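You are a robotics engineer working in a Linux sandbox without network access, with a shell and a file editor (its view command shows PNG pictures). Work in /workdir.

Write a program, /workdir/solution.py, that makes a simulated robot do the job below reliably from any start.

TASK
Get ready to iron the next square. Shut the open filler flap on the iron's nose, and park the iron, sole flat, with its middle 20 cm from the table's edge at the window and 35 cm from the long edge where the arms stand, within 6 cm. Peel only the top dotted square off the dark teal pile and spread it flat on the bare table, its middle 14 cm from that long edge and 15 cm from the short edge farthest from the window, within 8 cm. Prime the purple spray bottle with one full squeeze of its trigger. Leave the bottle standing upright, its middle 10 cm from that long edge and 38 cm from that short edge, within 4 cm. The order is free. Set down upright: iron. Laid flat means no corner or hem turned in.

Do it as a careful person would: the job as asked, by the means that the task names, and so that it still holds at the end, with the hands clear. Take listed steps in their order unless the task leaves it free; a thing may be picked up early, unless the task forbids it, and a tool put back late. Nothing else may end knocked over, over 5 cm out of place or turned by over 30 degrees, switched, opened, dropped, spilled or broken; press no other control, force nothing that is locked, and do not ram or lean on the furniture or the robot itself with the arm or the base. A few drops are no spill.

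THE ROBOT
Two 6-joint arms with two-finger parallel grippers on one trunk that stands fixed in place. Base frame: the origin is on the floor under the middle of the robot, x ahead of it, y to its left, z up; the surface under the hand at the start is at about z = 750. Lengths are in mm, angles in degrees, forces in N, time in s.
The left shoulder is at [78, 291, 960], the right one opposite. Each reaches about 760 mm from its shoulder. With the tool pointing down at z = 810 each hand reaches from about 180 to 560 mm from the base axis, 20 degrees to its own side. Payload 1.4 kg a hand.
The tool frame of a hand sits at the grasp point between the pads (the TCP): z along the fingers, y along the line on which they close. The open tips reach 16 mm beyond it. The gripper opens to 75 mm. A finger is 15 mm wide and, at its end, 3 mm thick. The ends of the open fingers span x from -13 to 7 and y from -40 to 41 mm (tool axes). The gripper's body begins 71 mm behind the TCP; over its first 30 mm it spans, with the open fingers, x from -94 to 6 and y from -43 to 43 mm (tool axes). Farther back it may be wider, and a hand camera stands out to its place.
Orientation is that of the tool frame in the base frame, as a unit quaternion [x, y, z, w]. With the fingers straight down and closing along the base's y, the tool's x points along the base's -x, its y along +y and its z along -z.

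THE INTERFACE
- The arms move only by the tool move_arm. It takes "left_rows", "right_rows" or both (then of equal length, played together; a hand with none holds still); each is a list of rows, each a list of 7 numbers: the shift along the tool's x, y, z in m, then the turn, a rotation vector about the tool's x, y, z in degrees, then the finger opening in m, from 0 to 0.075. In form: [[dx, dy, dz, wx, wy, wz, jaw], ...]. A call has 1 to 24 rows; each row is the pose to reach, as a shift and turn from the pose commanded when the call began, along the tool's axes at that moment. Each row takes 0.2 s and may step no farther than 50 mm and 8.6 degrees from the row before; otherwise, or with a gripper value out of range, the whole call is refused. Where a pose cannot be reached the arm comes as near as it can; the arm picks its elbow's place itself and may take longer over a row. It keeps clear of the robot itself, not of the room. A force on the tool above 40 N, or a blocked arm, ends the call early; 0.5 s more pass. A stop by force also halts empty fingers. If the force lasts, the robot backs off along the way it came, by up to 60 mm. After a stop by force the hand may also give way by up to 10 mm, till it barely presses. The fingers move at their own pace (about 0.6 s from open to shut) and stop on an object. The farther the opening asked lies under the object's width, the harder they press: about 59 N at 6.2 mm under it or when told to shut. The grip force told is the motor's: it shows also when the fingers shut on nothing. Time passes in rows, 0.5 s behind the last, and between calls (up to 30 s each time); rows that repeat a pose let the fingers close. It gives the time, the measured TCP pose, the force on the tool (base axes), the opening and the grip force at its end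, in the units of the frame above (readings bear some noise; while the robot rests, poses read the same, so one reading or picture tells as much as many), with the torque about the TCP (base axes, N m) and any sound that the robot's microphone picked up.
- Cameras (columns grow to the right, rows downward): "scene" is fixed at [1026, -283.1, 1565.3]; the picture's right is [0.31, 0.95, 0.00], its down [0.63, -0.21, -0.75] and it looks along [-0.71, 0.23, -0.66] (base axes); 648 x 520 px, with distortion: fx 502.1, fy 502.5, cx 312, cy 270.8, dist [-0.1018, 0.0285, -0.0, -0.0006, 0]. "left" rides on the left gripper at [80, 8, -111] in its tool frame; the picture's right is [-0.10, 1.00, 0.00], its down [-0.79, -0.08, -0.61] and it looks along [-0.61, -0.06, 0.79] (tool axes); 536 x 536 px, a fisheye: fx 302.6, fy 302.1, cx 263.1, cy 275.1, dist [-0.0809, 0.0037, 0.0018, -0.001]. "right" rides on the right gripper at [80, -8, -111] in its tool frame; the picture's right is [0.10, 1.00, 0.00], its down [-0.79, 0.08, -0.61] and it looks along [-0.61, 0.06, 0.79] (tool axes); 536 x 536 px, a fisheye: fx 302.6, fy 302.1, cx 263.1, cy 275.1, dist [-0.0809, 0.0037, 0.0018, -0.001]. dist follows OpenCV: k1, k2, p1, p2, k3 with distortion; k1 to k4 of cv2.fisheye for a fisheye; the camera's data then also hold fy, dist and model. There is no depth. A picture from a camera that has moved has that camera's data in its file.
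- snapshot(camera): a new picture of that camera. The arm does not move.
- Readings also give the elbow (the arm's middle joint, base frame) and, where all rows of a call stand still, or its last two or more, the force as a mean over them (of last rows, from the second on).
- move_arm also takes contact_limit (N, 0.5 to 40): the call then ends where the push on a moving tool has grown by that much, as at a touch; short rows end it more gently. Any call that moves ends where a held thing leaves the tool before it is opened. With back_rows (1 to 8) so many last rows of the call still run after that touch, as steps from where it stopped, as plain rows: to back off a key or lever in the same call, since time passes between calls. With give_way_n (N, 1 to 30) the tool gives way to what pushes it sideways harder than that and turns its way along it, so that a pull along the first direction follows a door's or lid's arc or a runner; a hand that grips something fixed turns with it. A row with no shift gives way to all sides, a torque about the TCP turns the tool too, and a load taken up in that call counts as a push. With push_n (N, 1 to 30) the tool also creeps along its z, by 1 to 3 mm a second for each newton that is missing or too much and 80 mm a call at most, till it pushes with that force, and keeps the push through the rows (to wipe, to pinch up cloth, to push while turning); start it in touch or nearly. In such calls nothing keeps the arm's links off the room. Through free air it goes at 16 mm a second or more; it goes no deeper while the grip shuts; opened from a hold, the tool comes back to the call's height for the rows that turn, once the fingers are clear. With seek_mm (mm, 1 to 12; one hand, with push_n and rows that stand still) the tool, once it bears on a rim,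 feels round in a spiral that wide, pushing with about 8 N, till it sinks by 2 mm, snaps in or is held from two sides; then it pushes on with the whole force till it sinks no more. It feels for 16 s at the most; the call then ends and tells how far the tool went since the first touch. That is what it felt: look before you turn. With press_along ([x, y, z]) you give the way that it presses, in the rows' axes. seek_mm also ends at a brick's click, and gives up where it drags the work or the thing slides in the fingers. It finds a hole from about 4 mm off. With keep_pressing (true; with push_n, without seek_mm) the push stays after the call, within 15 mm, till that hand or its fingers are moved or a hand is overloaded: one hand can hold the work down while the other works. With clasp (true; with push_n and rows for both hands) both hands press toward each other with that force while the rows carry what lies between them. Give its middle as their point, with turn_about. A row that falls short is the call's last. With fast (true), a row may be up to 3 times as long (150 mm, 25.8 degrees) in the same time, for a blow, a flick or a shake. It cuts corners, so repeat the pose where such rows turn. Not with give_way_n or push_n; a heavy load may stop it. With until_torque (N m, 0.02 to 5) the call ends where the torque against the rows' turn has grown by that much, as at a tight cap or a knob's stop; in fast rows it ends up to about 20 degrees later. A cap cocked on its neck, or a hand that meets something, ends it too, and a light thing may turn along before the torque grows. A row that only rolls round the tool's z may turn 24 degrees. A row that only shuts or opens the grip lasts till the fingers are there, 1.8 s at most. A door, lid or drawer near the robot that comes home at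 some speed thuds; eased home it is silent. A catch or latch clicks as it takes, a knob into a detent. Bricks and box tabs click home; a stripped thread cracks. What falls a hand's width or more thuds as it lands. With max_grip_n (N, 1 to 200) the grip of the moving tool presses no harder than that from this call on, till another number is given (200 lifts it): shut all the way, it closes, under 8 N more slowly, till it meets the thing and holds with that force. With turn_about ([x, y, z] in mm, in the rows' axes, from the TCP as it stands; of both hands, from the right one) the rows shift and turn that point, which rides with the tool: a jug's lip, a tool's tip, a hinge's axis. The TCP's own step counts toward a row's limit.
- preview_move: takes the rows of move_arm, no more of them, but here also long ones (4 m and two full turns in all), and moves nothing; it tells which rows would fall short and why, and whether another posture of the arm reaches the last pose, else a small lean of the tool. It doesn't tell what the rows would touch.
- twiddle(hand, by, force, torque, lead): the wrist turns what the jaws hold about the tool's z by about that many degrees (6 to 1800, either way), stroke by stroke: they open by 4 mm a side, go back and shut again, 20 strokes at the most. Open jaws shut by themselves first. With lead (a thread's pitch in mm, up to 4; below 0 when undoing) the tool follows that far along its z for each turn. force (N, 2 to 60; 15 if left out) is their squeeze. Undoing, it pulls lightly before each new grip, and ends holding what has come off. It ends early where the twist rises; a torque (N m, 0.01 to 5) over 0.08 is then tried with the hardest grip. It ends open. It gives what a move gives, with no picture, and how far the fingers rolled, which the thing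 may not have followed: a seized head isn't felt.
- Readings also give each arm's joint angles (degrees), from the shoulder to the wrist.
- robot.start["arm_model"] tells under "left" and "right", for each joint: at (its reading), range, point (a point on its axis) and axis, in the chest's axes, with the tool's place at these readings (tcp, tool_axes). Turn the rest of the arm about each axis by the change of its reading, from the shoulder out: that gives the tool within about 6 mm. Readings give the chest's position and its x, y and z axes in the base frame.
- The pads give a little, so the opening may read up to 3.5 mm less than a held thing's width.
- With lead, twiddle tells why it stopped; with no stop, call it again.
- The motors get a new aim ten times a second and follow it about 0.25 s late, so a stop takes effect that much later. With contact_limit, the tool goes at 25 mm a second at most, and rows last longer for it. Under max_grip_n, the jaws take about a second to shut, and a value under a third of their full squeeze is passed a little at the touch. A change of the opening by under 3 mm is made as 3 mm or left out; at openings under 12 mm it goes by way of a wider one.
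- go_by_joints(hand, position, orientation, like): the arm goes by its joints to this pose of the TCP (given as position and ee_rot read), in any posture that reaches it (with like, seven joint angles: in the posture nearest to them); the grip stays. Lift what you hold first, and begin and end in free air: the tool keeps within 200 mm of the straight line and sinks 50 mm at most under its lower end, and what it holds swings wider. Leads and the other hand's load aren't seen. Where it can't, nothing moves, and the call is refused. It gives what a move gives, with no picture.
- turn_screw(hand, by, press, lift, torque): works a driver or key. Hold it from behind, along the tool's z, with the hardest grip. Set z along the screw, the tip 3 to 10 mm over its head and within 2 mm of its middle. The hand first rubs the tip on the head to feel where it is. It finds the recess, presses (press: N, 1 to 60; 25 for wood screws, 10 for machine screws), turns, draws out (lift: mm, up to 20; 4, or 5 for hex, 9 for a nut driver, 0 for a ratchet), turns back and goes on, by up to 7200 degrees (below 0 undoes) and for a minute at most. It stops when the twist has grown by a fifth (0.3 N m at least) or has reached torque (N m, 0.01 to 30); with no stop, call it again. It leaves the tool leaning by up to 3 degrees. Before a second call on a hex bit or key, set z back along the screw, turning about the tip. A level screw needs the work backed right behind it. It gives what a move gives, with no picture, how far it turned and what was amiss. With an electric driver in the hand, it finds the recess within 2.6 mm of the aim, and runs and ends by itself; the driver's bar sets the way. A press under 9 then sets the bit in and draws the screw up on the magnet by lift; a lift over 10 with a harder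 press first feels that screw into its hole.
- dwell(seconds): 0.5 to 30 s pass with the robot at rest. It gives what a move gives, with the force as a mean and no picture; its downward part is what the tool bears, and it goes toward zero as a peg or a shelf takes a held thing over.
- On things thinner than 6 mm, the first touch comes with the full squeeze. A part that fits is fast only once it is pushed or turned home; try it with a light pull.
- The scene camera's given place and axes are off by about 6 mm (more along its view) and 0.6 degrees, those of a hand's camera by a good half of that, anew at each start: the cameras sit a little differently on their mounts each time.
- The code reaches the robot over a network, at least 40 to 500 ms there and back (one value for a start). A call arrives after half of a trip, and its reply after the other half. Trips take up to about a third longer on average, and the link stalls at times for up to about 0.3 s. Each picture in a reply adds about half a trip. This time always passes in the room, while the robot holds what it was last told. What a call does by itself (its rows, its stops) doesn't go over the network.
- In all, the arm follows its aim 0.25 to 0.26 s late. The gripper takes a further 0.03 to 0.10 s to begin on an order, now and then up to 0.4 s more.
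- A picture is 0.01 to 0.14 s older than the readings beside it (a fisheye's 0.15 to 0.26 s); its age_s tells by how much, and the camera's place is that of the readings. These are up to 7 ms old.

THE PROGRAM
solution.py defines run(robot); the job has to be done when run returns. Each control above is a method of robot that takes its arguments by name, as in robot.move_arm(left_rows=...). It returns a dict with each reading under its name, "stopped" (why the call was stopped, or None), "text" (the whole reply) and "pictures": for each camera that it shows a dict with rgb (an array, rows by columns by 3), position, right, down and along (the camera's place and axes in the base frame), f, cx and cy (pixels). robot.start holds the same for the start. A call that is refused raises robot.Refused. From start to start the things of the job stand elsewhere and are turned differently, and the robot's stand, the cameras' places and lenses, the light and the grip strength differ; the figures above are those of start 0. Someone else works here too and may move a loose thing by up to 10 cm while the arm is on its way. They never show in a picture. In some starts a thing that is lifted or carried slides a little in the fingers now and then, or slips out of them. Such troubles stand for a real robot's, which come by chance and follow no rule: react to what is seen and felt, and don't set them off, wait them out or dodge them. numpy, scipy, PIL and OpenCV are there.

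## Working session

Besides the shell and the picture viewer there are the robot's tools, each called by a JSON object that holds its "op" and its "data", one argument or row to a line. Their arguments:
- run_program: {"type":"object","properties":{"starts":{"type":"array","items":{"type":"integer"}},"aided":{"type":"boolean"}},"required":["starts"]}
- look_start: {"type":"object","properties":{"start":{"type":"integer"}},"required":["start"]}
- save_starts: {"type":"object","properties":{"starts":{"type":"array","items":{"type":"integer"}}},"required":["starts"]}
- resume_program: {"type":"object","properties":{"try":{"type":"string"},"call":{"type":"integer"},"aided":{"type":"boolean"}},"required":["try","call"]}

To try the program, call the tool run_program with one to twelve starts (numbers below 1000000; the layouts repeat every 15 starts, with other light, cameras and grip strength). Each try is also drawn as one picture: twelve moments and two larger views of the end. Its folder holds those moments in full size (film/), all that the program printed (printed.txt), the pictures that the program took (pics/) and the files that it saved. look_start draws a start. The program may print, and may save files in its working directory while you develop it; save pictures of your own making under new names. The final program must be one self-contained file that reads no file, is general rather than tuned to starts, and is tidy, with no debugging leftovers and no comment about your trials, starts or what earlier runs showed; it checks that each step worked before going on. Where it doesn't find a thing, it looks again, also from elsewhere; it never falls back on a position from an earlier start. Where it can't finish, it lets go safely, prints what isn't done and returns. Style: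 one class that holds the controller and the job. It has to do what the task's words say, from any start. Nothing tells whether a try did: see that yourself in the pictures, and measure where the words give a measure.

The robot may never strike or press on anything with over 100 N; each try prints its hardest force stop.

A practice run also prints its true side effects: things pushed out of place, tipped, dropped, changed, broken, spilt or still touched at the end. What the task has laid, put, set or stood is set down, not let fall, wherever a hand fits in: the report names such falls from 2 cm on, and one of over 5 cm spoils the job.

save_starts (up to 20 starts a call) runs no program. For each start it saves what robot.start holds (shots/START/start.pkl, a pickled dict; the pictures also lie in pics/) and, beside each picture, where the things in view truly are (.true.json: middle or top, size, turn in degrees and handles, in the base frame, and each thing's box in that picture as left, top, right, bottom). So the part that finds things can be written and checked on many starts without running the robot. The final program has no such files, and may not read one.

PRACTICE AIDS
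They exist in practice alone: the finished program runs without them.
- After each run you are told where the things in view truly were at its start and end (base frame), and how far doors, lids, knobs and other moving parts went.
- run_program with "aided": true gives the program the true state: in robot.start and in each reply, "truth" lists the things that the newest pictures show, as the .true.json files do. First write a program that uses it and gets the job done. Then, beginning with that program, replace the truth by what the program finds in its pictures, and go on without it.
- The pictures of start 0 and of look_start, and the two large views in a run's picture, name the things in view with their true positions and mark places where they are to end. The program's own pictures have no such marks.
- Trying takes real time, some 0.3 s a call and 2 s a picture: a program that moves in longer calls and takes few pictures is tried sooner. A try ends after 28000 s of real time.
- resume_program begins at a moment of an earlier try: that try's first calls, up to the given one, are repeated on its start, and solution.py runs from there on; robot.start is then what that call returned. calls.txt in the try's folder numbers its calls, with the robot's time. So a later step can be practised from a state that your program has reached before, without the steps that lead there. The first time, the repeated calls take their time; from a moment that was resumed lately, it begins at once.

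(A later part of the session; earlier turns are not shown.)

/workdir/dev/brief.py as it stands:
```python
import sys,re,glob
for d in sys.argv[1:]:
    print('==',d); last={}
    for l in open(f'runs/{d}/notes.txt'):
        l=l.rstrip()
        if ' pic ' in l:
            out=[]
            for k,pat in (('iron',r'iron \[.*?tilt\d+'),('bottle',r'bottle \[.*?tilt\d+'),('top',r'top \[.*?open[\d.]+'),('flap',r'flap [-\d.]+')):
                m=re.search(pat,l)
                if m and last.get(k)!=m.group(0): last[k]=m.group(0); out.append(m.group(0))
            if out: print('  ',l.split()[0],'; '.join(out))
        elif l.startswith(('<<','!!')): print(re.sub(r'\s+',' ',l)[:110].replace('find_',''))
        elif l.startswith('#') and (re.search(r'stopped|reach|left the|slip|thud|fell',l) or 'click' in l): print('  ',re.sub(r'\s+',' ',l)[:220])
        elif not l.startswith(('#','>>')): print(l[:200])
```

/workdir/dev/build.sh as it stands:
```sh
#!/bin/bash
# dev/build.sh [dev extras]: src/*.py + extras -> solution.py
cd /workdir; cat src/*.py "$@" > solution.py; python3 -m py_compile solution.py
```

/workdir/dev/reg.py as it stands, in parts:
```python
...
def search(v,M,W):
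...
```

{"op": "run_program", "data": {
  "starts": [22,23,31],
  "aided": true
}}

```text
start 22: the program ran to its end; ended at 162 s after 106 calls; force stops 0; side effects: none; picture: runs/014_start22/film.png
truly, at the start (base frame, mm): iron filler flap middle [411.0, -132.0, 874.0], turned to 78.5 degrees (shut 0.0, open 100.0); iron middle [349.0, -161.0, 813.0], turned -155.0 degrees; white table top [687.0, -25.0, 750.0], turned -90.0 degrees; top dotted square middle [516.0, 207.0, 755.0], its own corners [[378.0, 294.0, 754.0], [410.0, 93.0, 755.0], [650.0, 118.0, 755.0], [629.0, 325.0, 753.0]], 100% lying open; table front corner top [290.0, 450.0, 750.0], turned -90.0 degrees; small spray bottle trigger middle [270.0, 125.0, 930.0], turned to -0.0 degrees (shut 0.0, open 20.0); small spray bottle middle [301.0, 121.0, 862.0], turned -7.0 degrees; iron steam button middle [355.0, -167.0, 868.0], slid to -0.0 (shut 0.0, open 5.0); iron heat dial middle [310.0, -180.0, 815.0], turned to 0.0 degrees (shut 0.0, open 270.0); iron spray button middle [348.0, -152.0, 868.0], slid to -0.0 (shut 0.0, open 5.0); iron steam knob middle [376.0, -148.0, 867.0], turned to 0.0 degrees (shut 0.0, open 90.0); pale napkin middle [330.0, -213.0, 754.0], its own corners [[212.0, -115.0, 754.0], [218.0, -322.0, 755.0], [449.0, -312.0, 754.0], [441.0, -103.0, 754.0]], 100% lying open; dotted square middle [515.0, 213.0, 753.0], its own corners [[394.0, 315.0, 752.0], [413.0, 87.0, 754.0], [650.0, 112.0, 753.0], [603.0, 336.0, 752.0]], 100% lying open; dotted square middle [517.0, 205.0, 754.0], its own corners [[380.0, 293.0, 753.0], [410.0, 89.0, 754.0], [651.0, 113.0, 754.0], [628.0, 324.0, 752.0]], 100% lying open; dotted square middle [516.0, 202.0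, 752.0], its own corners [[380.0, 293.0, 751.0], [408.0, 79.0, 752.0], [648.0, 110.0, 751.0], [627.0, 324.0, 751.0]], 100% lying open; dotted square middle [515.0, 212.0, 752.0], its own corners [[394.0, 316.0, 751.0], [417.0, 81.0, 752.0], [653.0, 112.0, 752.0], [598.0, 339.0, 751.0]], 100% lying open
truly, at the end (base frame, mm): iron filler flap middle [411.0, -132.0, 874.0], turned to 78.5 degrees (shut 0.0, open 100.0); iron middle [349.0, -161.0, 813.0], turned -155.0 degrees; white table top [687.0, -25.0, 750.0], turned -90.0 degrees; top dotted square middle [329.0, 454.0, 751.0], its own corners [[200.0, 547.0, 750.0], [215.0, 351.0, 751.0], [457.0, 358.0, 750.0], [445.0, 560.0, 751.0]], 99% lying open; table front corner top [290.0, 450.0, 750.0], turned -90.0 degrees; small spray bottle trigger middle [221.0, 227.0, 930.0], turned to -0.0 degrees (shut 0.0, open 20.0); small spray bottle middle [251.0, 223.0, 862.0], turned -8.0 degrees; iron steam button middle [355.0, -167.0, 868.0], slid to -0.0 (shut 0.0, open 5.0); iron spray button middle [348.0, -152.0, 868.0], slid to -0.0 (shut 0.0, open 5.0); iron heat dial middle [310.0, -180.0, 815.0], turned to 0.0 degrees (shut 0.0, open 270.0); iron steam knob middle [376.0, -148.0, 867.0], turned to 0.0 degrees (shut 0.0, open 90.0); pale napkin middle [330.0, -213.0, 754.0], its own corners [[212.0, -115.0, 754.0], [218.0, -322.0, 755.0], [449.0, -312.0, 754.0], [441.0, -103.0, 754.0]], 100% lying open; striped blanket middle [547.0, -305.0, 752.0], its own corners [[188.0, 53.0, 752.0], [213.0, -669.0, 750.0], [900.0, -661.0, 752.0], [886.0, 57.0, 752.0]], 100% lying open; dotted square middle [515.0, 213.0, 754.0], its own corners [[394.0, 315.0, 752.0], [413.0, 88.0, 754.0], [650.0, 112.0, 753.0], [603.0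, 337.0, 752.0]], 100% lying open; dotted square middle [515.0, 216.0, 751.0], its own corners [[393.0, 320.0, 750.0], [415.0, 85.0, 751.0], [652.0, 117.0, 751.0], [600.0, 342.0, 750.0]], 100% lying open; dotted square middle [515.0, 212.0, 752.0], its own corners [[393.0, 316.0, 751.0], [416.0, 82.0, 752.0], [653.0, 112.0, 752.0], [597.0, 339.0, 751.0]], 100% lying open
truly, parts that move: iron filler flap turns from 0 (shut) to 100 (open) degrees: 78.5 at the start, 78.5 to 78.5 on the way, 78.5 at the end; small spray bottle trigger turns from 0 (shut) to 20 (open) degrees: -0 at the start, -0 to -0 on the way, -0 at the end; iron steam button slides from 0 (shut) to 5 (open) mm: -0 at the start, -0 to -0 on the way, -0 at the end; iron heat dial turns from 0 (shut) to 270 (open) degrees: 0 at the start, 0 to 0 on the way, 0 at the end; iron spray button slides from 0 (shut) to 5 (open) mm: -0 at the start, -0 to -0 on the way, -0 at the end; iron steam knob turns from 0 (shut) to 90 (open) degrees: 0 at the start, 0 to 0 on the way, 0 at the end
spread_square: injected slip

start 23: the program ran to its end; ended at 120 s after 83 calls; force stops 0; side effects: none; picture: runs/014_start23/film.png
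truly, at the start (base frame, mm): iron filler flap middle [373.0, -157.0, 875.0], turned to 79.0 degrees (shut 0.0, open 100.0); iron middle [312.0, -185.0, 812.0], turned -155.0 degrees; white table top [738.0, -25.0, 750.0], turned -90.0 degrees; top dotted square middle [566.0, 208.0, 755.0], its own corners [[428.0, 294.0, 754.0], [460.0, 93.0, 755.0], [700.0, 118.0, 755.0], [679.0, 325.0, 753.0]], 100% lying open; table front corner top [340.0, 450.0, 750.0], turned -90.0 degrees; small spray bottle trigger middle [263.0, 139.0, 930.0], turned to -0.0 degrees (shut 0.0, open 20.0); small spray bottle middle [289.0, 122.0, 862.0], turned -32.0 degrees; iron steam button middle [317.0, -192.0, 868.0], slid to -0.0 (shut 0.0, open 5.0); iron spray button middle [310.0, -176.0, 868.0], slid to -0.0 (shut 0.0, open 5.0); iron heat dial middle [272.0, -203.0, 814.0], turned to 0.0 degrees (shut 0.0, open 270.0); iron steam knob middle [338.0, -173.0, 867.0], turned to 0.0 degrees (shut 0.0, open 90.0); pale napkin middle [381.0, -214.0, 754.0], its own corners [[263.0, -118.0, 754.0], [270.0, -322.0, 755.0], [500.0, -313.0, 754.0], [492.0, -103.0, 754.0]], 100% lying open; dotted square middle [566.0, 202.0, 752.0], its own corners [[429.0, 293.0, 751.0], [458.0, 79.0, 752.0], [698.0, 110.0, 751.0], [677.0, 324.0, 751.0]], 100% lying open; dotted square middle [565.0, 213.0, 753.0], its own corners [[444.0, 315.0, 752.0], [463.0, 87.0, 754.0], [700.0, 112.0, 753.0], [653.0, 336.0, 752.0]], 100% lying open; dotted square middle [567.0, 205.0, 754.0], its own corners [[430.0, 293.0, 753.0], [460.0, 89.0, 754.0], [701.0, 113.0, 754.0], [678.0, 324.0, 752.0]], 100% lying open; dotted square middle [565.0, 212.0, 752.0], its own corners [[444.0, 316.0, 751.0], [467.0, 82.0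, 752.0], [703.0, 112.0, 752.0], [648.0, 339.0, 751.0]], 100% lying open
truly, at the end (base frame, mm): iron filler flap middle [373.0, -157.0, 875.0], turned to 79.0 degrees (shut 0.0, open 100.0); iron middle [312.0, -185.0, 812.0], turned -155.0 degrees; white table top [738.0, -25.0, 750.0], turned -90.0 degrees; top dotted square middle [363.0, 456.0, 752.0], its own corners [[270.0, 585.0, 750.0], [221.0, 403.0, 752.0], [446.0, 319.0, 751.0], [511.0, 518.0, 750.0]], 99% lying open; table front corner top [340.0, 450.0, 750.0], turned -90.0 degrees; small spray bottle trigger middle [267.0, 227.0, 930.0], turned to -0.0 degrees (shut 0.0, open 20.0); small spray bottle middle [298.0, 223.0, 862.0], turned -8.0 degrees; iron steam button middle [317.0, -192.0, 868.0], slid to -0.0 (shut 0.0, open 5.0); iron spray button middle [310.0, -176.0, 868.0], slid to -0.0 (shut 0.0, open 5.0); iron steam knob middle [338.0, -173.0, 867.0], turned to 0.0 degrees (shut 0.0, open 90.0); iron heat dial middle [272.0, -203.0, 814.0], turned to 0.0 degrees (shut 0.0, open 270.0); pale napkin middle [381.0, -214.0, 754.0], its own corners [[263.0, -118.0, 754.0], [270.0, -322.0, 755.0], [500.0, -313.0, 754.0], [492.0, -103.0, 754.0]], 100% lying open; striped blanket middle [597.0, -305.0, 752.0], its own corners [[238.0, 53.0, 752.0], [258.0, -669.0, 750.0], [951.0, -661.0, 752.0], [936.0, 57.0, 752.0]], 100% lying open; dotted square middle [564.0, 214.0, 754.0], its own corners [[443.0, 316.0, 752.0], [462.0, 88.0, 754.0], [699.0, 113.0, 753.0], [652.0, 337.0, 752.0]], 100% lying open; dotted square middle [565.0, 217.0, 751.0], its own corners [[442.0, 320.0, 750.0], [465.0, 86.0, 751.0], [701.0, 118.0, 751.0], [650.0, 343.0, 750.0]], 100% lying open; dotted square middle [564.0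, 213.0, 752.0], its own corners [[443.0, 316.0, 751.0], [466.0, 83.0, 752.0], [702.0, 112.0, 752.0], [647.0, 340.0, 751.0]], 100% lying open
truly, parts that move: iron filler flap turns from 0 (shut) to 100 (open) degrees: 79 at the start, 79 to 79 on the way, 79 at the end; small spray bottle trigger turns from 0 (shut) to 20 (open) degrees: -0 at the start, -0 to -0 on the way, -0 at the end; iron steam button slides from 0 (shut) to 5 (open) mm: -0 at the start, -0 to -0 on the way, -0 at the end; iron spray button slides from 0 (shut) to 5 (open) mm: -0 at the start, -0 to -0 on the way, -0 at the end; iron heat dial turns from 0 (shut) to 270 (open) degrees: 0 at the start, 0 to 0 on the way, 0 at the end; iron steam knob turns from 0 (shut) to 90 (open) degrees: 0 at the start, 0 to 0 on the way, 0 at the end
spread_square: injected slip

start 31: the program ran to its end; ended at 139 s after 85 calls; force stops 0; side effects: none; picture: runs/014_start31/film.png
truly, at the start (base frame, mm): iron filler flap middle [438.0, -181.0, 875.0], turned to 79.0 degrees (shut 0.0, open 100.0); iron middle [372.0, -197.0, 813.0], turned -166.0 degrees; white table top [788.0, 25.0, 750.0], turned -90.0 degrees; top dotted square middle [616.0, 257.0, 755.0], its own corners [[478.0, 344.0, 754.0], [510.0, 143.0, 755.0], [750.0, 168.0, 755.0], [729.0, 375.0, 753.0]], 100% lying open; table front corner top [390.0, 500.0, 750.0], turned -90.0 degrees; small spray bottle trigger middle [376.0, 206.0, 930.0], turned to -0.0 degrees (shut 0.0, open 20.0); small spray bottle middle [407.0, 211.0, 862.0], turned 9.0 degrees; iron steam button middle [376.0, -205.0, 868.0], slid to -0.0 (shut 0.0, open 5.0); iron spray button middle [372.0, -188.0, 868.0], slid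 to -0.0 (shut 0.0, open 5.0); iron heat dial middle [330.0, -208.0, 814.0], turned to 0.0 degrees (shut 0.0, open 270.0); iron steam knob middle [400.0, -190.0, 867.0], turned to 0.0 degrees (shut 0.0, open 90.0); pale napkin middle [430.0, -171.0, 754.0], its own corners [[305.0, -82.0, 754.0], [326.0, -287.0, 756.0], [554.0, -262.0, 754.0], [534.0, -53.0, 754.0]], 100% lying open; dotted square middle [616.0, 252.0, 752.0], its own corners [[480.0, 343.0, 751.0], [508.0, 129.0, 752.0], [748.0, 160.0, 751.0], [727.0, 374.0, 751.0]], 100% lying open; dotted square middle [615.0, 263.0, 753.0], its own corners [[494.0, 365.0, 752.0], [513.0, 137.0, 754.0], [750.0, 162.0, 753.0], [703.0, 386.0, 752.0]], 100% lying open; dotted square middle [617.0, 255.0, 754.0], its own corners [[481.0, 343.0, 753.0], [510.0, 139.0, 754.0], [751.0, 163.0, 754.0], [728.0, 374.0, 752.0]], 100% lying open; dotted square middle [615.0, 262.0, 752.0], its own corners [[494.0, 366.0, 751.0], [517.0, 131.0, 752.0], [753.0, 162.0, 752.0], [698.0, 389.0, 751.0]], 100% lying open
truly, at the end (base frame, mm): iron filler flap middle [438.0, -181.0, 875.0], turned to 79.0 degrees (shut 0.0, open 100.0); iron middle [372.0, -197.0, 813.0], turned -166.0 degrees; white table top [788.0, 25.0, 750.0], turned -90.0 degrees; top dotted square middle [394.0, 524.0, 752.0], its own corners [[297.0, 648.0, 751.0], [267.0, 458.0, 751.0], [476.0, 389.0, 750.0], [540.0, 588.0, 750.0]], 97% lying open; table front corner top [390.0, 500.0, 750.0], turned -90.0 degrees; small spray bottle trigger middle [315.0, 272.0, 930.0], turned to -0.0 degrees (shut 0.0, open 20.0); small spray bottle middle [346.0, 268.0, 862.0], turned -8.0 degrees; iron steam button middle [376.0, -205.0, 868.0], slid to -0.0 (shut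 0.0, open 5.0); iron spray button middle [372.0, -188.0, 868.0], slid to -0.0 (shut 0.0, open 5.0); iron steam knob middle [400.0, -190.0, 867.0], turned to 0.0 degrees (shut 0.0, open 90.0); iron heat dial middle [330.0, -208.0, 814.0], turned to 0.0 degrees (shut 0.0, open 270.0); pale napkin middle [430.0, -171.0, 754.0], its own corners [[305.0, -82.0, 754.0], [326.0, -287.0, 756.0], [554.0, -262.0, 754.0], [534.0, -53.0, 754.0]], 100% lying open; dotted square middle [615.0, 263.0, 754.0], its own corners [[494.0, 366.0, 752.0], [512.0, 138.0, 754.0], [749.0, 162.0, 753.0], [703.0, 387.0, 752.0]], 100% lying open; dotted square middle [615.0, 266.0, 751.0], its own corners [[493.0, 370.0, 750.0], [515.0, 136.0, 751.0], [751.0, 167.0, 751.0], [701.0, 392.0, 750.0]], 100% lying open; dotted square middle [615.0, 262.0, 752.0], its own corners [[493.0, 367.0, 751.0], [516.0, 132.0, 752.0], [752.0, 162.0, 752.0], [698.0, 389.0, 751.0]], 100% lying open; dotted square middle [617.0, 256.0, 754.0], its own corners [[480.0, 342.0, 752.0], [509.0, 140.0, 754.0], [750.0, 164.0, 754.0], [727.0, 375.0, 755.0]], 100% lying open
truly, parts that move: iron filler flap turns from 0 (shut) to 100 (open) degrees: 79 at the start, 79 to 79 on the way, 79 at the end; small spray bottle trigger turns from 0 (shut) to 20 (open) degrees: -0 at the start, -0 to -0 on the way, -0 at the end; iron steam button slides from 0 (shut) to 5 (open) mm: -0 at the start, -0 to -0 on the way, -0 at the end; iron spray button slides from 0 (shut) to 5 (open) mm: -0 at the start, -0 to -0 on the way, -0 at the end; iron heat dial turns from 0 (shut) to 270 (open) degrees: 0 at the start, 0 to 0 on the way, 0 at the end; iron steam knob turns from 0 (shut) to 90 (open) degrees: 0 at the start, 0 to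 0 on the way, 0 at the end
spread_square: injected slip
```

```bash
cd /workdir && dev/build.sh && python3 - <<'E'
import ast,re,collections
s=open('solution.py').read(); t=ast.parse(s)
names=collections.Counter(re.findall(r'[A-Za-z_]\w*',s))
defs=[n.name for n in ast.walk(t) if isinstance(n,(ast.FunctionDef,ast.ClassDef))]
tops=[x.id for n in t.body if isinstance(n,ast.Assign) for x in n.targets if isinstance(x,ast.Name)]
imps=[(a.asname or a.name) for n in t.body if isinstance(n,(ast.Import,ast.ImportFrom)) for a in n.names]
print('used once:',[d for d in defs+tops+imps if names[d]<2])
print('classes:',[n.name for n in t.body if isinstance(n,ast.ClassDef)], 'lines',s.count('\n'),'longest',max(map(len,s.split('\n'))))
print([l for l in s.split('\n') if re.search(r'truth|open\(|pickle|debug|TODO|trial|start \d|print\(',l)])
E
python3 -m pyflakes solution.py 2>&1 | head; grep -n "#" solution.py | grep -v -- "-----" | cut -c1-130; python3 dev/brief.py 014_start22 014_start31 | grep -v '^changed\|bottle' | cut -c1-120
```

```text
used once: ['__init__', 'find_square']
classes: ['IroningJob'] lines 1166 longest 115
['    trials = np.radians(list(product(np.arange(-9, 9.1, 1.2), repeat=3)))', '    errors = [trials @ view.terms[:, 3:6].T for view in views]', '    best = np.argmin(misfit + 0.7 * (trials ** 2).sum(1))', '                print(f"{step.__name__}: {trouble}")', '            print(f"Nothing is done, as the table could not be looked over: {trouble}")', '        print("Not done:", ", ".join(step for step in done if not done[step]))']
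python3.13: No module named pyflakes
23:JOINTS = [0, 1, 3, 4, 5, 6]             # the readings that belong to real joints
24:STIFFNESS = np.array([85.0, 85.0, 95.0, 32.0, 10.0, 10.0])   # of those joints, in N m per radian
26:FINGER_TIP = np.array([3.0, 0.0, 16.0])    # the shut fingers' end, in the tool's axes
27:FINGER_APEX = np.array([5.0, 39.5, 15.3])  # the open fingers' point as a hand camera sees it
33:# Goals: from the long edge at the arms, and from the short edge far from the window.
38:# Where the hands look at the table from; each waits at its first place.
42:# Spread of an arm's errors: its joints, its base and its camera's mount.
135:# Each shape is a list of convex parts with the colour that they show.
168:TRIGGER_GAP = np.array([16.5, 0.0, 159.0])   # midway between the trigger and the collar's back
172:PINCH_INSET = np.array([38.0, 56.0, 0.0])    # from a corner: near enough for it to stay flat
185:SLID_PIXELS = dict(iron=1400, bottle=500)   # so many change colour when it slides by some mm
736:        for hand in ("right", "left"):   # the right one sees more edges, which then guide the left
== 014_start22
fraction -7 1.0
<< iron [ 346.7 -184.7 753. 24.8]
<< table [154. 602. 750. 0.]
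<< survey None
<< square [514.1 220.9 750. 6.9] [57141]
<< square_spread False [8.1 1.6 9.1 1.5]
<< square [514.2 220.7 750. 6.9] [57186]
<< pinch True
!! spread_square RuntimeError('injected slip')
<< let_go None
<< let_go None
   #61 top [350, 381, 751] z759.0 open1.0
<< square [358.9 371.7 750. 1.9] [102078]
<< square_spread False [1.3 7.7 0.8 1.4]
<< square [358.6 371.5 750. 1.7] [101655]
<< pinch True
<< smooth_out None
   #82 top [303, 426, 751] z762.0 open1.0
<< square [314.3 419. 750. -1.6] [104940]
<< square_spread False [ 1.4 27.8 10.8 0.5]
<< square [309.9 418.7 750. -1.8] [104319]
<< pinch True
<< smooth_out None
   #105 top [329, 454, 751] z758.0 open0.99
<< square [330.8 453.8 750. 2.8] [47025, 56736]
<< square_spread True [1.5 6.9 0.4 1.6]
<< square_spread True [1.5 6.9 0.4 1.6]
<< spread_square True
== 014_start31
fraction 9 0.0
<< iron [ 354.7 -181.6 753. 13.5]
<< table [242.4 648.1 750. 0.5]
<< survey None
<< square [609.2 270.6 750. 7.3] [56736]
<< square_spread False [9.3 0.8 9. 1.4]
<< square [609.4 270.6 750. 7.1] [56943]
<< pinch True
!! spread_square RuntimeError('injected slip')
<< let_go None
<< let_go None
   #63 top [591, 277, 757] z777.0 open0.94
<< square [598.8 269.8 750. 7.4] [59373]
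<< square_spread False [1.2 5.4 6.2 1.5]
<< square [598.9 269.8 750. 7.2] [59445]
<< pinch True
<< smooth_out None
   #84 top [394, 524, 752] z773.0 open0.97
<< square [387.2 521.6 750. -14.8] [45351, 56565]
<< square_spread True [ 4.9 17.5 1.9 2.3]
<< square_spread True [ 4.9 17.5 1.9 2.3]
<< spread_square True
```

```bash
cd /workdir; ls; wc -l solution.py; grep -n "trials" src/*.py; cat dev/build.sh
```

```text
__pycache__
dev
out
pics
runs
shots
solution.py
src
start0
1166 solution.py
src/a_head.py:354:    trials = np.radians(list(product(np.arange(-9, 9.1, 1.2), repeat=3)))
src/a_head.py:355:    errors = [trials @ view.terms[:, 3:6].T for view in views]
src/a_head.py:357:    best = np.argmin(misfit + 0.7 * (trials ** 2).sum(1))
#!/bin/bash
# dev/build.sh [dev extras]: src/*.py + extras -> solution.py
cd /workdir; cat src/*.py "$@" > solution.py; python3 -m py_compile solution.py
```

```bash
cd /workdir; sed -n 1,420p solution.py
```

```text
"""Gets the table ready for ironing: shuts and parks the iron, moves and primes the
spray bottle, and spreads out the top dotted square.

Lengths are in mm and angles in degrees; only the six-number pose errors (a turn, then
a shift) hold radians. A hand's pose is [x, y, z, heading, pitch]: at pitch 0 the fingers
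point down, at 90 along the heading. A thing's pose is [x, y, z, heading] of its foot.

The arms' readings are some degrees off. Pictures are therefore lined up with each other
on the table's plane, which gives a colour map of the table and the errors of the joints
and camera mounts. Things are found by fitting their shapes to the lined-up pictures.
"""
from functools import partial
from itertools import product
from types import SimpleNamespace

import cv2
import numpy as np
from scipy.linalg import block_diag
from scipy.optimize import minimize
from scipy.spatial.transform import Rotation

HANDS = ("left", "right")
JOINTS = [0, 1, 3, 4, 5, 6]             # the readings that belong to real joints
STIFFNESS = np.array([85.0, 85.0, 95.0, 32.0, 10.0, 10.0])   # of those joints, in N m per radian
OPEN = 75.0
FINGER_TIP = np.array([3.0, 0.0, 16.0])    # the shut fingers' end, in the tool's axes
FINGER_APEX = np.array([5.0, 39.5, 15.3])  # the open fingers' point as a hand camera sees it

TABLE_Z = 750.0
TABLE_LENGTH = 1250.0
CLOTH_Z = 753.0

# Goals: from the long edge at the arms, and from the short edge far from the window.
IRON_GOAL = (350.0, TABLE_LENGTH - 200.0)
BOTTLE_GOAL = (100.0, 380.0)
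SQUARE_GOAL = (140.0, 150.0)

# Where the hands look at the table from; each waits at its first place.
LOOKOUTS = dict(left=np.array([[330, 420, 1040, 0, 15], [330, 200, 1040, 0, 15]], float),
                right=np.array([[330, -480, 1020, 0, 10], [330, -150, 1030, 10, 15]], float))

# Spread of an arm's errors: its joints, its base and its camera's mount.
ARM_SPREAD = np.r_[np.radians([1.0, 0.8, 0.8, 3.0, 2.5, 3.0]),
                   np.radians([0.15] * 3), [2.0] * 3, np.radians([0.25] * 3), [3.0] * 3]
SCENE_SPREAD = np.r_[np.radians([0.4] * 3), [6.0] * 3]
SEARCH_SPREAD = np.r_[np.radians([3.0] * 3), [15.0] * 3]
VIEW_SPREAD = np.r_[np.radians([0.15] * 3), [1.0] * 3]

CELL = 3.0
GRID = np.stack(np.meshgrid(np.arange(90, 960, CELL), np.arange(-800, 780, CELL), [CLOTH_Z],
                            indexing="ij"), -1)[:, :, 0].astype(np.float32)


# ---------------------------------------------------------------- geometry

def spin(vector):
    """The matrix of a rotation vector in radians."""
    return cv2.Rodrigues(np.asarray(vector, float))[0]


def spin_vector(matrix):
    return Rotation.from_matrix(matrix).as_rotvec()


def about_z(degrees):
    return spin([0, 0, np.radians(degrees)])


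def wrap(degrees, period=360):
    return (degrees + period / 2) % period - period / 2


def bearing(vector):
    return np.degrees(np.arctan2(vector[1], vector[0]))


def tool_axes(pose):
    return about_z(pose[3]) @ spin([0, -np.radians(pose[4]), 0]) @ np.diag([-1.0, 1.0, -1.0])


def placed(pose, points):
    """Points given as (ahead, left, up) of a thing, in the base frame."""
    return np.asarray(points, float) @ about_z(pose[3]).T + pose[:3]


def raised(pose, by):
    return np.asarray(pose, float) + [0, 0, by, 0, 0]


def drawn_back(pose, by):
    """A hand's pose, moved back along its fingers."""
    return pose - np.r_[by * tool_axes(pose)[:, 2], 0, 0]


def tip_at(point, heading, pitch):
    """The hand's pose that puts the end of the shut fingers at a point."""
    pose = np.r_[point, heading, pitch]
    return pose - np.r_[tool_axes(pose) @ FINGER_TIP, 0, 0]


def unit(vector):
    return vector / np.linalg.norm(vector)


def apart(one, other):
    return np.linalg.norm(one[:2] - other[:2])


def turn_terms(axes, lever):
    """How turns about three axes (columns) turn and shift a point at this lever."""
    return np.r_[axes, np.cross(axes.T, lever).T]


# ---------------------------------------------------------------- shapes of the things

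def mirrored(*points):
    """A convex part from its (ahead, half width, up) points."""
    return np.array([(f, side * w, h) for f, w, h in points for side in (-1, 1)], float)


def rings(*sections, ahead=0.0, left=0.0):
    """A convex part from its elliptic (half length, half width, up) sections."""
    turn = np.radians(np.arange(0, 360, 22.5))
    return np.concatenate([np.c_[ahead + a * np.cos(turn), left + b * np.sin(turn), np.full(16, h)]
                           for a, b, h in sections])


def iron_sections(*sections):
    """A convex part from (length scale, width scale, up) copies of the sole's outline."""
    sole = [(-129, 44), (-105, 50), (-70, 54), (-40, 55), (0, 52), (40, 44), (80, 29), (110, 13),
            (129, 2)]
    return mirrored(*[((f + 129) * a - 129, w * b, h) for a, b, h in sections for f, w in sole])


# Each shape is a list of convex parts with the colour that they show.
IRON = [
    (iron_sections((1, 1, 3), (1, 1, 17)), "rim"),
    (iron_sections((0.99, 0.97, 19), (0.97, 0.88, 42), (0.93, 0.68, 55)), "iron"),
    (mirrored((10, 28, 50), (70, 22, 50), (110, 5, 50), (10, 14, 105), (45, 11, 102)), "iron"),
    (mirrored((-129, 42, 40), (-100, 42, 40), (-122, 24, 112), (-108, 24, 114)), "iron"),
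    (mirrored((-108, 14, 96), (-108, 14, 110), (-70, 8, 117), (-20, 8, 114), (30, 12, 104),
              (30, 14, 88), (-30, 14, 94)), "iron"),
    (rings((23, 23, 57), (23, 23, 65), ahead=-43), "rim"),
]
IRON_MARKS = [
    (rings((3.5, 3.5, 117), ahead=-77), "mark"),
    (mirrored((-5, 6, 110), (11, 6, 110), (-5, 6, 118), (11, 6, 118)) + [0, 8.5, 0], "mark"),
]
HANDLE = np.array([-30.0, 0.0, 98.0])
FLAP_PIVOT = np.array([46.0, 0.0, 104.0])
FLAP_SHUT_SLOPE = -39.0

BOTTLE = [
    (rings((38, 23, 0), (40, 24, 8), (40, 24, 48)), "label"),
    (rings((40, 24, 48), (40, 24, 72), (38.5, 24, 86), (28, 20, 102), (14.5, 13.5, 130)), "purple"),
    (rings((14.5, 13.5, 130), (11, 11, 140), (11, 11, 163)), "purple"),
    (rings((14.5, 14.5, 163), (14.5, 14.5, 180)), "orange"),
    (rings((9, 9, 180), (9, 9, 192)), "orange"),
    (mirrored((-37, 12, 192), (-15, 12, 191), (45, 12, 204), (45, 11, 224), (-22, 11, 221),
              (-31, 11, 216)), "head"),
    (mirrored((-40, 11, 181), (-33, 11, 180), (-20, 12, 192), (-37, 12, 200)), "head"),
    (mirrored((45, 7, 208), (57, 7, 208), (45, 7, 221), (57, 7, 221)), "orange"),
    (mirrored((33, 5.5, 199), (38, 5.5, 201), (46, 5.5, 175), (41, 5.5, 175)), "orange"),
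    (mirrored((46, 5.5, 175), (41, 5.5, 175), (43, 5.5, 157), (40, 5.5, 157)), "orange"),
]
BOTTLE_MIDDLE = np.array([8.0, 0.0, 0.0])
BOTTLE_HEAD = np.array([0.0, 0.0, 206.0])
TRIGGER_GAP = np.array([16.5, 0.0, 159.0])   # midway between the trigger and the collar's back

SQUARE_HALF = np.array([125.0, 110.0, 0.0])
SQUARE_AREA = 4 * SQUARE_HALF[0] * SQUARE_HALF[1]
PINCH_INSET = np.array([38.0, 56.0, 0.0])    # from a corner: near enough for it to stay flat
CORNERS = np.array([(-1, 1, 0), (-1, -1, 0), (1, 1, 0), (1, -1, 0)])


def flap_point(angle, along):
    """A point of the iron's flap when it stands open by this angle."""
    slope = np.radians(FLAP_SHUT_SLOPE + angle)
    return FLAP_PIVOT + along * np.array([np.cos(slope), 0, np.sin(slope)])


OPEN_FLAP = [(np.array([flap_point(78, along) + [0, side * half, 0] for side in (-1, 1)
                        for along, half in ((2, 11), (15, 14), (35, 13), (64, 6))]), "iron")]
SHAPES = dict(iron=IRON, bottle=BOTTLE)
SLID_PIXELS = dict(iron=1400, bottle=500)   # so many change colour when it slides by some mm


# ---------------------------------------------------------------- pictures

def blur(image, sigma):
    return cv2.GaussianBlur(image, (0, 0), sigma)


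def masked_blur(image, mask, sigma):
    return blur(image * mask[..., None], sigma) / (blur(mask, sigma)[..., None] + 1e-4)


def grown(mask, size):
    return cv2.dilate(mask.astype(np.uint8), np.ones((size, size), np.uint8)) > 0


def opened(mask, size):
    disc = cv2.getStructuringElement(cv2.MORPH_ELLIPSE, (size, size))
    return cv2.morphologyEx(mask.astype(np.uint8), cv2.MORPH_OPEN, disc) > 0


def patches(mask, least):
    """The connected parts of a mask on the grid that have at least this area, biggest first."""
    _, labels, stats, _ = cv2.connectedComponentsWithStats(mask.astype(np.uint8))
    areas = stats[1:, cv2.CC_STAT_AREA] * CELL ** 2
    return [labels == k + 1 for k in np.argsort(-areas) if areas[k] >= least]


def blanket_in(colours):
    """The cells of the red blanket and of all that lies on it."""
    parts = patches(opened(colours[..., 0] > 0.4, 7), 6000)
    return filled(np.any(parts, 0)) if parts else np.ones(GRID.shape[:2], bool)


def filled(mask):
    mask = mask.astype(np.uint8)
    return cv2.fillConvexPoly(mask, cv2.convexHull(cv2.findNonZero(mask)), 1) > 0


def edge_heading(cells):
    """The heading, within 45 degrees of zero, along and across which a patch's edges run."""
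    along, across = np.gradient(blur(cells.astype(np.float32), 2))
    slope = along + 1j * across
    return np.angle((slope ** 4 / (np.abs(slope) ** 2 + 1e-9)).sum(), deg=True) / 4


def ramp(value, low, high):
    """-1 at low, +1 at high and level beyond them."""
    return np.clip(2 * (value - low) / (high - low) - 1, -1, 1)


def set_error(view, error):
    """Puts a camera where it is if its reading is off by this turn and shift."""
    turn = spin(error[:3])
    view.error = error
    view.axes = turn @ view.read_axes
    view.place = view.pivot + error[3:] + turn @ (view.read_place - view.pivot)


def project(view, points):
    """The pixels (column, row) of points in the base frame."""
    local = (points - view.place) @ view.axes
    x, y, z, k = local[..., 0], local[..., 1], local[..., 2], view.dist
    if view.fisheye:
        radius = np.hypot(x, y) + 1e-9
        angle = np.arctan2(radius, z)
        a2 = np.minimum(angle, 1.35) ** 2
        scale = angle * (1 + a2 * (k[0] + a2 * (k[1] + a2 * (k[2] + a2 * k[3])))) / radius
        x, y = x * scale, y * scale
    else:
        x, y = x / np.maximum(z, 1.0), y / np.maximum(z, 1.0)
        r2 = np.minimum(x * x + y * y, 2.0)
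        scale = 1 + r2 * (k[0] + r2 * (k[1] + r2 * k[4]))
        x, y = (x * scale + 2 * k[2] * x * y + k[3] * (r2 + 2 * x * x),
                y * scale + 2 * k[3] * x * y + k[2] * (r2 + 2 * y * y))
    return (np.stack([x, y], -1) * view.focal + view.centre).astype(np.float32)


def seen_at(view, image, points):
    """What an image of this view shows at a grid of points; zero outside of it."""
    return cv2.remap(image, project(view, points), None, cv2.INTER_LINEAR)


def hull_mask(view, points):
    mask = np.zeros(view.rgb.shape[:2], np.uint8)
    pixels = np.clip(project(view, points), -3000, 3000).astype(np.int32)
    return cv2.fillConvexPoly(mask, cv2.convexHull(pixels), 1) > 0


def shape_mask(view, shape, pose):
    return np.any([hull_mask(view, placed(pose, points)) for points, _ in shape], 0)


def changed_pixels(one, other, outline):
    """How many pixels well inside an outline have another colour in the other view."""
    changed = np.linalg.norm(one.chroma - other.chroma, axis=-1) > 0.3
    return opened(changed & one.clear & other.clear & ~grown(~outline, 15), 5).sum()


def table_white(view):
    """The colour of the bare table: the bright, nearly grey part of the plane."""
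    colours = seen_at(view, view.rgb, GRID[50:200:2, 200:440:2]).reshape(-1, 3) + 1.0
    level = colours.mean(1)
    grey = np.abs(np.log(colours / level[:, None])).max(1) < 0.3
    pick = grey & (level > 0.6 * np.percentile(level, 95))
    return np.median(colours[pick if pick.sum() > 30 else level > np.median(level) - 1], 0)


def read_colours(view, white, covered):
    """Adds the white-balanced colours, and how well each pixel fits each kind of part."""
    image = (view.rgb / white).astype(np.float32)
    level = image.mean(2)
    red, green, blue = np.moveaxis(image / (level[..., None] + 0.05), 2, 0)
    view.level, view.peak = level, image.max(2)
    view.chroma = blur(np.dstack([red - green, 0.58 * (red + green - 2 * blue)]), 0.8)
    a, b = np.moveaxis(view.chroma, 2, 0)
    vivid = np.hypot(a, b)
    view.clear = ~covered & ((blur(level, 1) > 0.5) | ((vivid > 0.22) & (level > 0.12)))
    grey = np.minimum(ramp(vivid, 0.3, 0.12), ramp(a, -0.17, -0.05))
    purple = np.minimum(ramp(-b, 0.1, 0.36), ramp(a, -0.1, 0.1))
    orange = np.minimum(ramp(b, 0.5, 0.95), ramp(b - a, -0.1, 0.3))
    kinds = dict(white=grey, rim=np.minimum(-grey, 0), mark=-12 * grey, head=np.minimum(grey, 0),
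                 purple=purple, label=np.maximum(purple, np.minimum(grey, 0) - 0.1), orange=2 * orange)
    view.fits = {kind: (fit * view.clear).astype(np.float32) for kind, fit in kinds.items()}
    view.teal = (ramp(-a, 0.15, 0.5) * view.clear).astype(np.float32)
    pale_pile = opened((a < -0.15) & (a > -0.45), 9)
    standing = grown(opened(purple > 0.5, 3), 9) | grown(pale_pile, 9)
    view.flat = ~grown(~view.clear | (level < 0.2) | standing, 5)
    view.flat[[0, -1]] = view.flat[:, [0, -1]] = False


def from_above(view):
    """A view's colours on the table's grid, and how much each cell can be trusted."""
    pixels = project(view, GRID)
    ray = GRID - view.place
    coarse = (ray * ray).sum(-1) / (view.focal[0] * -ray[..., 2])
    flat = cv2.remap(view.flat.astype(np.uint8), pixels, None, cv2.INTER_NEAREST)
    weight = flat * (coarse < 9) / (1 + (coarse / 4) ** 2)
    return cv2.remap(view.chroma, pixels, None, cv2.INTER_LINEAR), weight.astype(np.float32)


def merged(layers):
    weight = sum(w for _, w in layers)
    return sum(c * w[..., None] for c, w in layers) / (weight[..., None] + 1e-6), weight


def misfits(view, reference, errors):
    """For each of many errors of a hand camera, how badly its view would fit a map."""
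    known = (reference[1] > 0).astype(np.float32)
    wanted = masked_blur(reference[0], known, 2.5)
    colours, weight = from_above(view)
    seen = (weight > 0).astype(np.float32)
    edges = np.abs(np.gradient(masked_blur(colours, seen, 6), axis=(0, 1))).sum((0, 3))
    worth = np.cumsum(weight * (edges + 0.002) * ~grown(known == 0, 9), dtype=float)
    cells = np.searchsorted(worth, np.linspace(0, worth[-1], 1000))
    colours = masked_blur(colours, seen, 2.5).reshape(-1, 2)[cells]
    rays = (GRID.reshape(-1, 3)[cells] - view.place) @ view.axes @ view.read_axes.T
    turns = Rotation.from_rotvec(errors[:, :3]).as_matrix()
    places = (view.pivot + errors[:, 3:] + turns @ (view.read_place - view.pivot))[:, None]
    rays = rays @ turns.transpose(0, 2, 1)
    hits = places + rays * (CLOTH_Z - places[..., 2:]) / np.minimum(rays[..., 2:], -1)
    where = np.ascontiguousarray(((hits - GRID[0, 0]) / CELL)[..., 1::-1], np.float32)
    miss = np.linalg.norm(cv2.remap(wanted, where, None, cv2.INTER_LINEAR) - colours, axis=-1)
    return np.where(cv2.remap(known, where, None, cv2.INTER_NEAREST) > 0, np.minimum(miss, 0.5), 0.25).mean(1)


def search_wrist(views, reference):
    """Tries all likely errors of a wrist's joints, and keeps those that fit its views to a map."""
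    trials = np.radians(list(product(np.arange(-9, 9.1, 1.2), repeat=3)))
    errors = [trials @ view.terms[:, 3:6].T for view in views]
    misfit = np.mean([misfits(view, reference, own) for view, own in zip(views, errors)], 0)
    best = np.argmin(misfit + 0.7 * (trials ** 2).sum(1))
    for view, own in zip(views, errors):
        set_error(view, own[best])


def line_up(views, expected, spread, reference=None, scales=(3, 3, 2, 2, 1.2, 1.2, 1.2)):
    """Adjusts the views' errors till their colour edges on the table agree, with each other
    and with a reference map. Returns the covariance that is left of the errors' spread."""
    firmness = np.linalg.inv(spread)
    for scale in scales:
        layers = [from_above(view) for view in views] + ([reference] if reference else [])
        mean, total = merged(layers)
        gx, gy = np.gradient(masked_blur(mean, (total > 0).astype(np.float32), scale), CELL, axis=(0, 1))
        steep, floor = (gx * gx + gy * gy).sum(-1), (0.1 / (scale * CELL)) ** 2
        pick = (steep > 0.3 * floor) & (sum(w > 0 for _, w in layers) > 1)
        pick[1::2] = pick[:, 1::2] = False
        points, norm = GRID[pick], 1 / np.sqrt(steep[pick] + floor)[:, None]
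        gx, gy = gx[pick] * norm, gy[pick] * norm
        misses, weights, slopes = [], [], []
        for colours, weight in layers:
            seen = (weight > 0).astype(np.float32)
            miss = masked_blur(colours - mean, seen, scale) - masked_blur(colours - mean, seen, 5 * scale)
            misses.append(miss[pick] * norm)
            outlier = 1 + (misses[-1] ** 2).sum(1) / (0.5 * scale * CELL) ** 2
            weights.append((weight * (blur(seen, scale) > 0.9))[pick] / (12 * scale * outlier ** 2))
        for view in views:
            ray = points - view.place
            shift = np.stack([gx, gy, -(gx * ray[:, :1] + gy * ray[:, 1:2]) / ray[:, 2:]], -1)
            slopes.append(-0.8 * np.concatenate([np.cross((points - view.pivot)[:, None], shift), shift], -1))
        total = sum(weights) + 1e-9
        common = sum(m * w[:, None] for m, w in zip(misses, weights)) / total[:, None]
        weighted = [s * w[:, None, None] for s, w in zip(slopes, weights)]
        shared = (np.concatenate(weighted, -1) / np.sqrt(total)[:, None, None]).reshape(-1, len(expected))
        errors = np.concatenate([view.error for view in views])
        matrix, pull = firmness - shared.T @ shared, firmness @ (errors - expected)
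        for k, rows in enumerate(weighted):
            own, rows = slice(6 * k, 6 * k + 6), rows.reshape(-1, 6)
            matrix[own, own] += rows.T @ slopes[k].reshape(-1, 6)
            pull[own] += rows.T @ (misses[k] - common).ravel()
        left = np.linalg.inv(matrix)
        for view, error in zip(views, (errors - left @ pull).reshape(-1, 6)):
            set_error(view, error)
    return left


def finger_apex(image, guess):
    """The pixel of a dark finger's point near a guess, or None."""
    column, row = np.round(guess).astype(int) - 25
    patch = cv2.resize(image[row:row + 60, column:column + 50], None, fx=4, fy=4)
    dark, light = np.percentile(patch[-40:], 20), np.median(patch[:60])
    _, labels = cv2.connectedComponents((patch < (dark + light) / 2).astype(np.uint8))
    if dark > 0.75 * light or not labels[-1].any():
        return None
    rows, columns = np.nonzero(labels == np.bincount(labels[-1][labels[-1] > 0]).argmax())
    apex = np.array([columns[rows < rows.min() + 6].mean(), rows.min() - 0.5])
    return (apex - 1.5) / 4 + [column, row] if rows.min() > 0 else None


def shape_fit(views, shape, pose):
    """How well a shape at this pose covers pixels of its parts' colours: the sum of the fits,
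    and the number of clear pixels that it covers."""
    world = placed(pose, np.concatenate([points for points, _ in shape]))
    ends = np.cumsum([len(points) for points, _ in shape])[:-1]
    kinds = sorted({kind for _, kind in shape})
```

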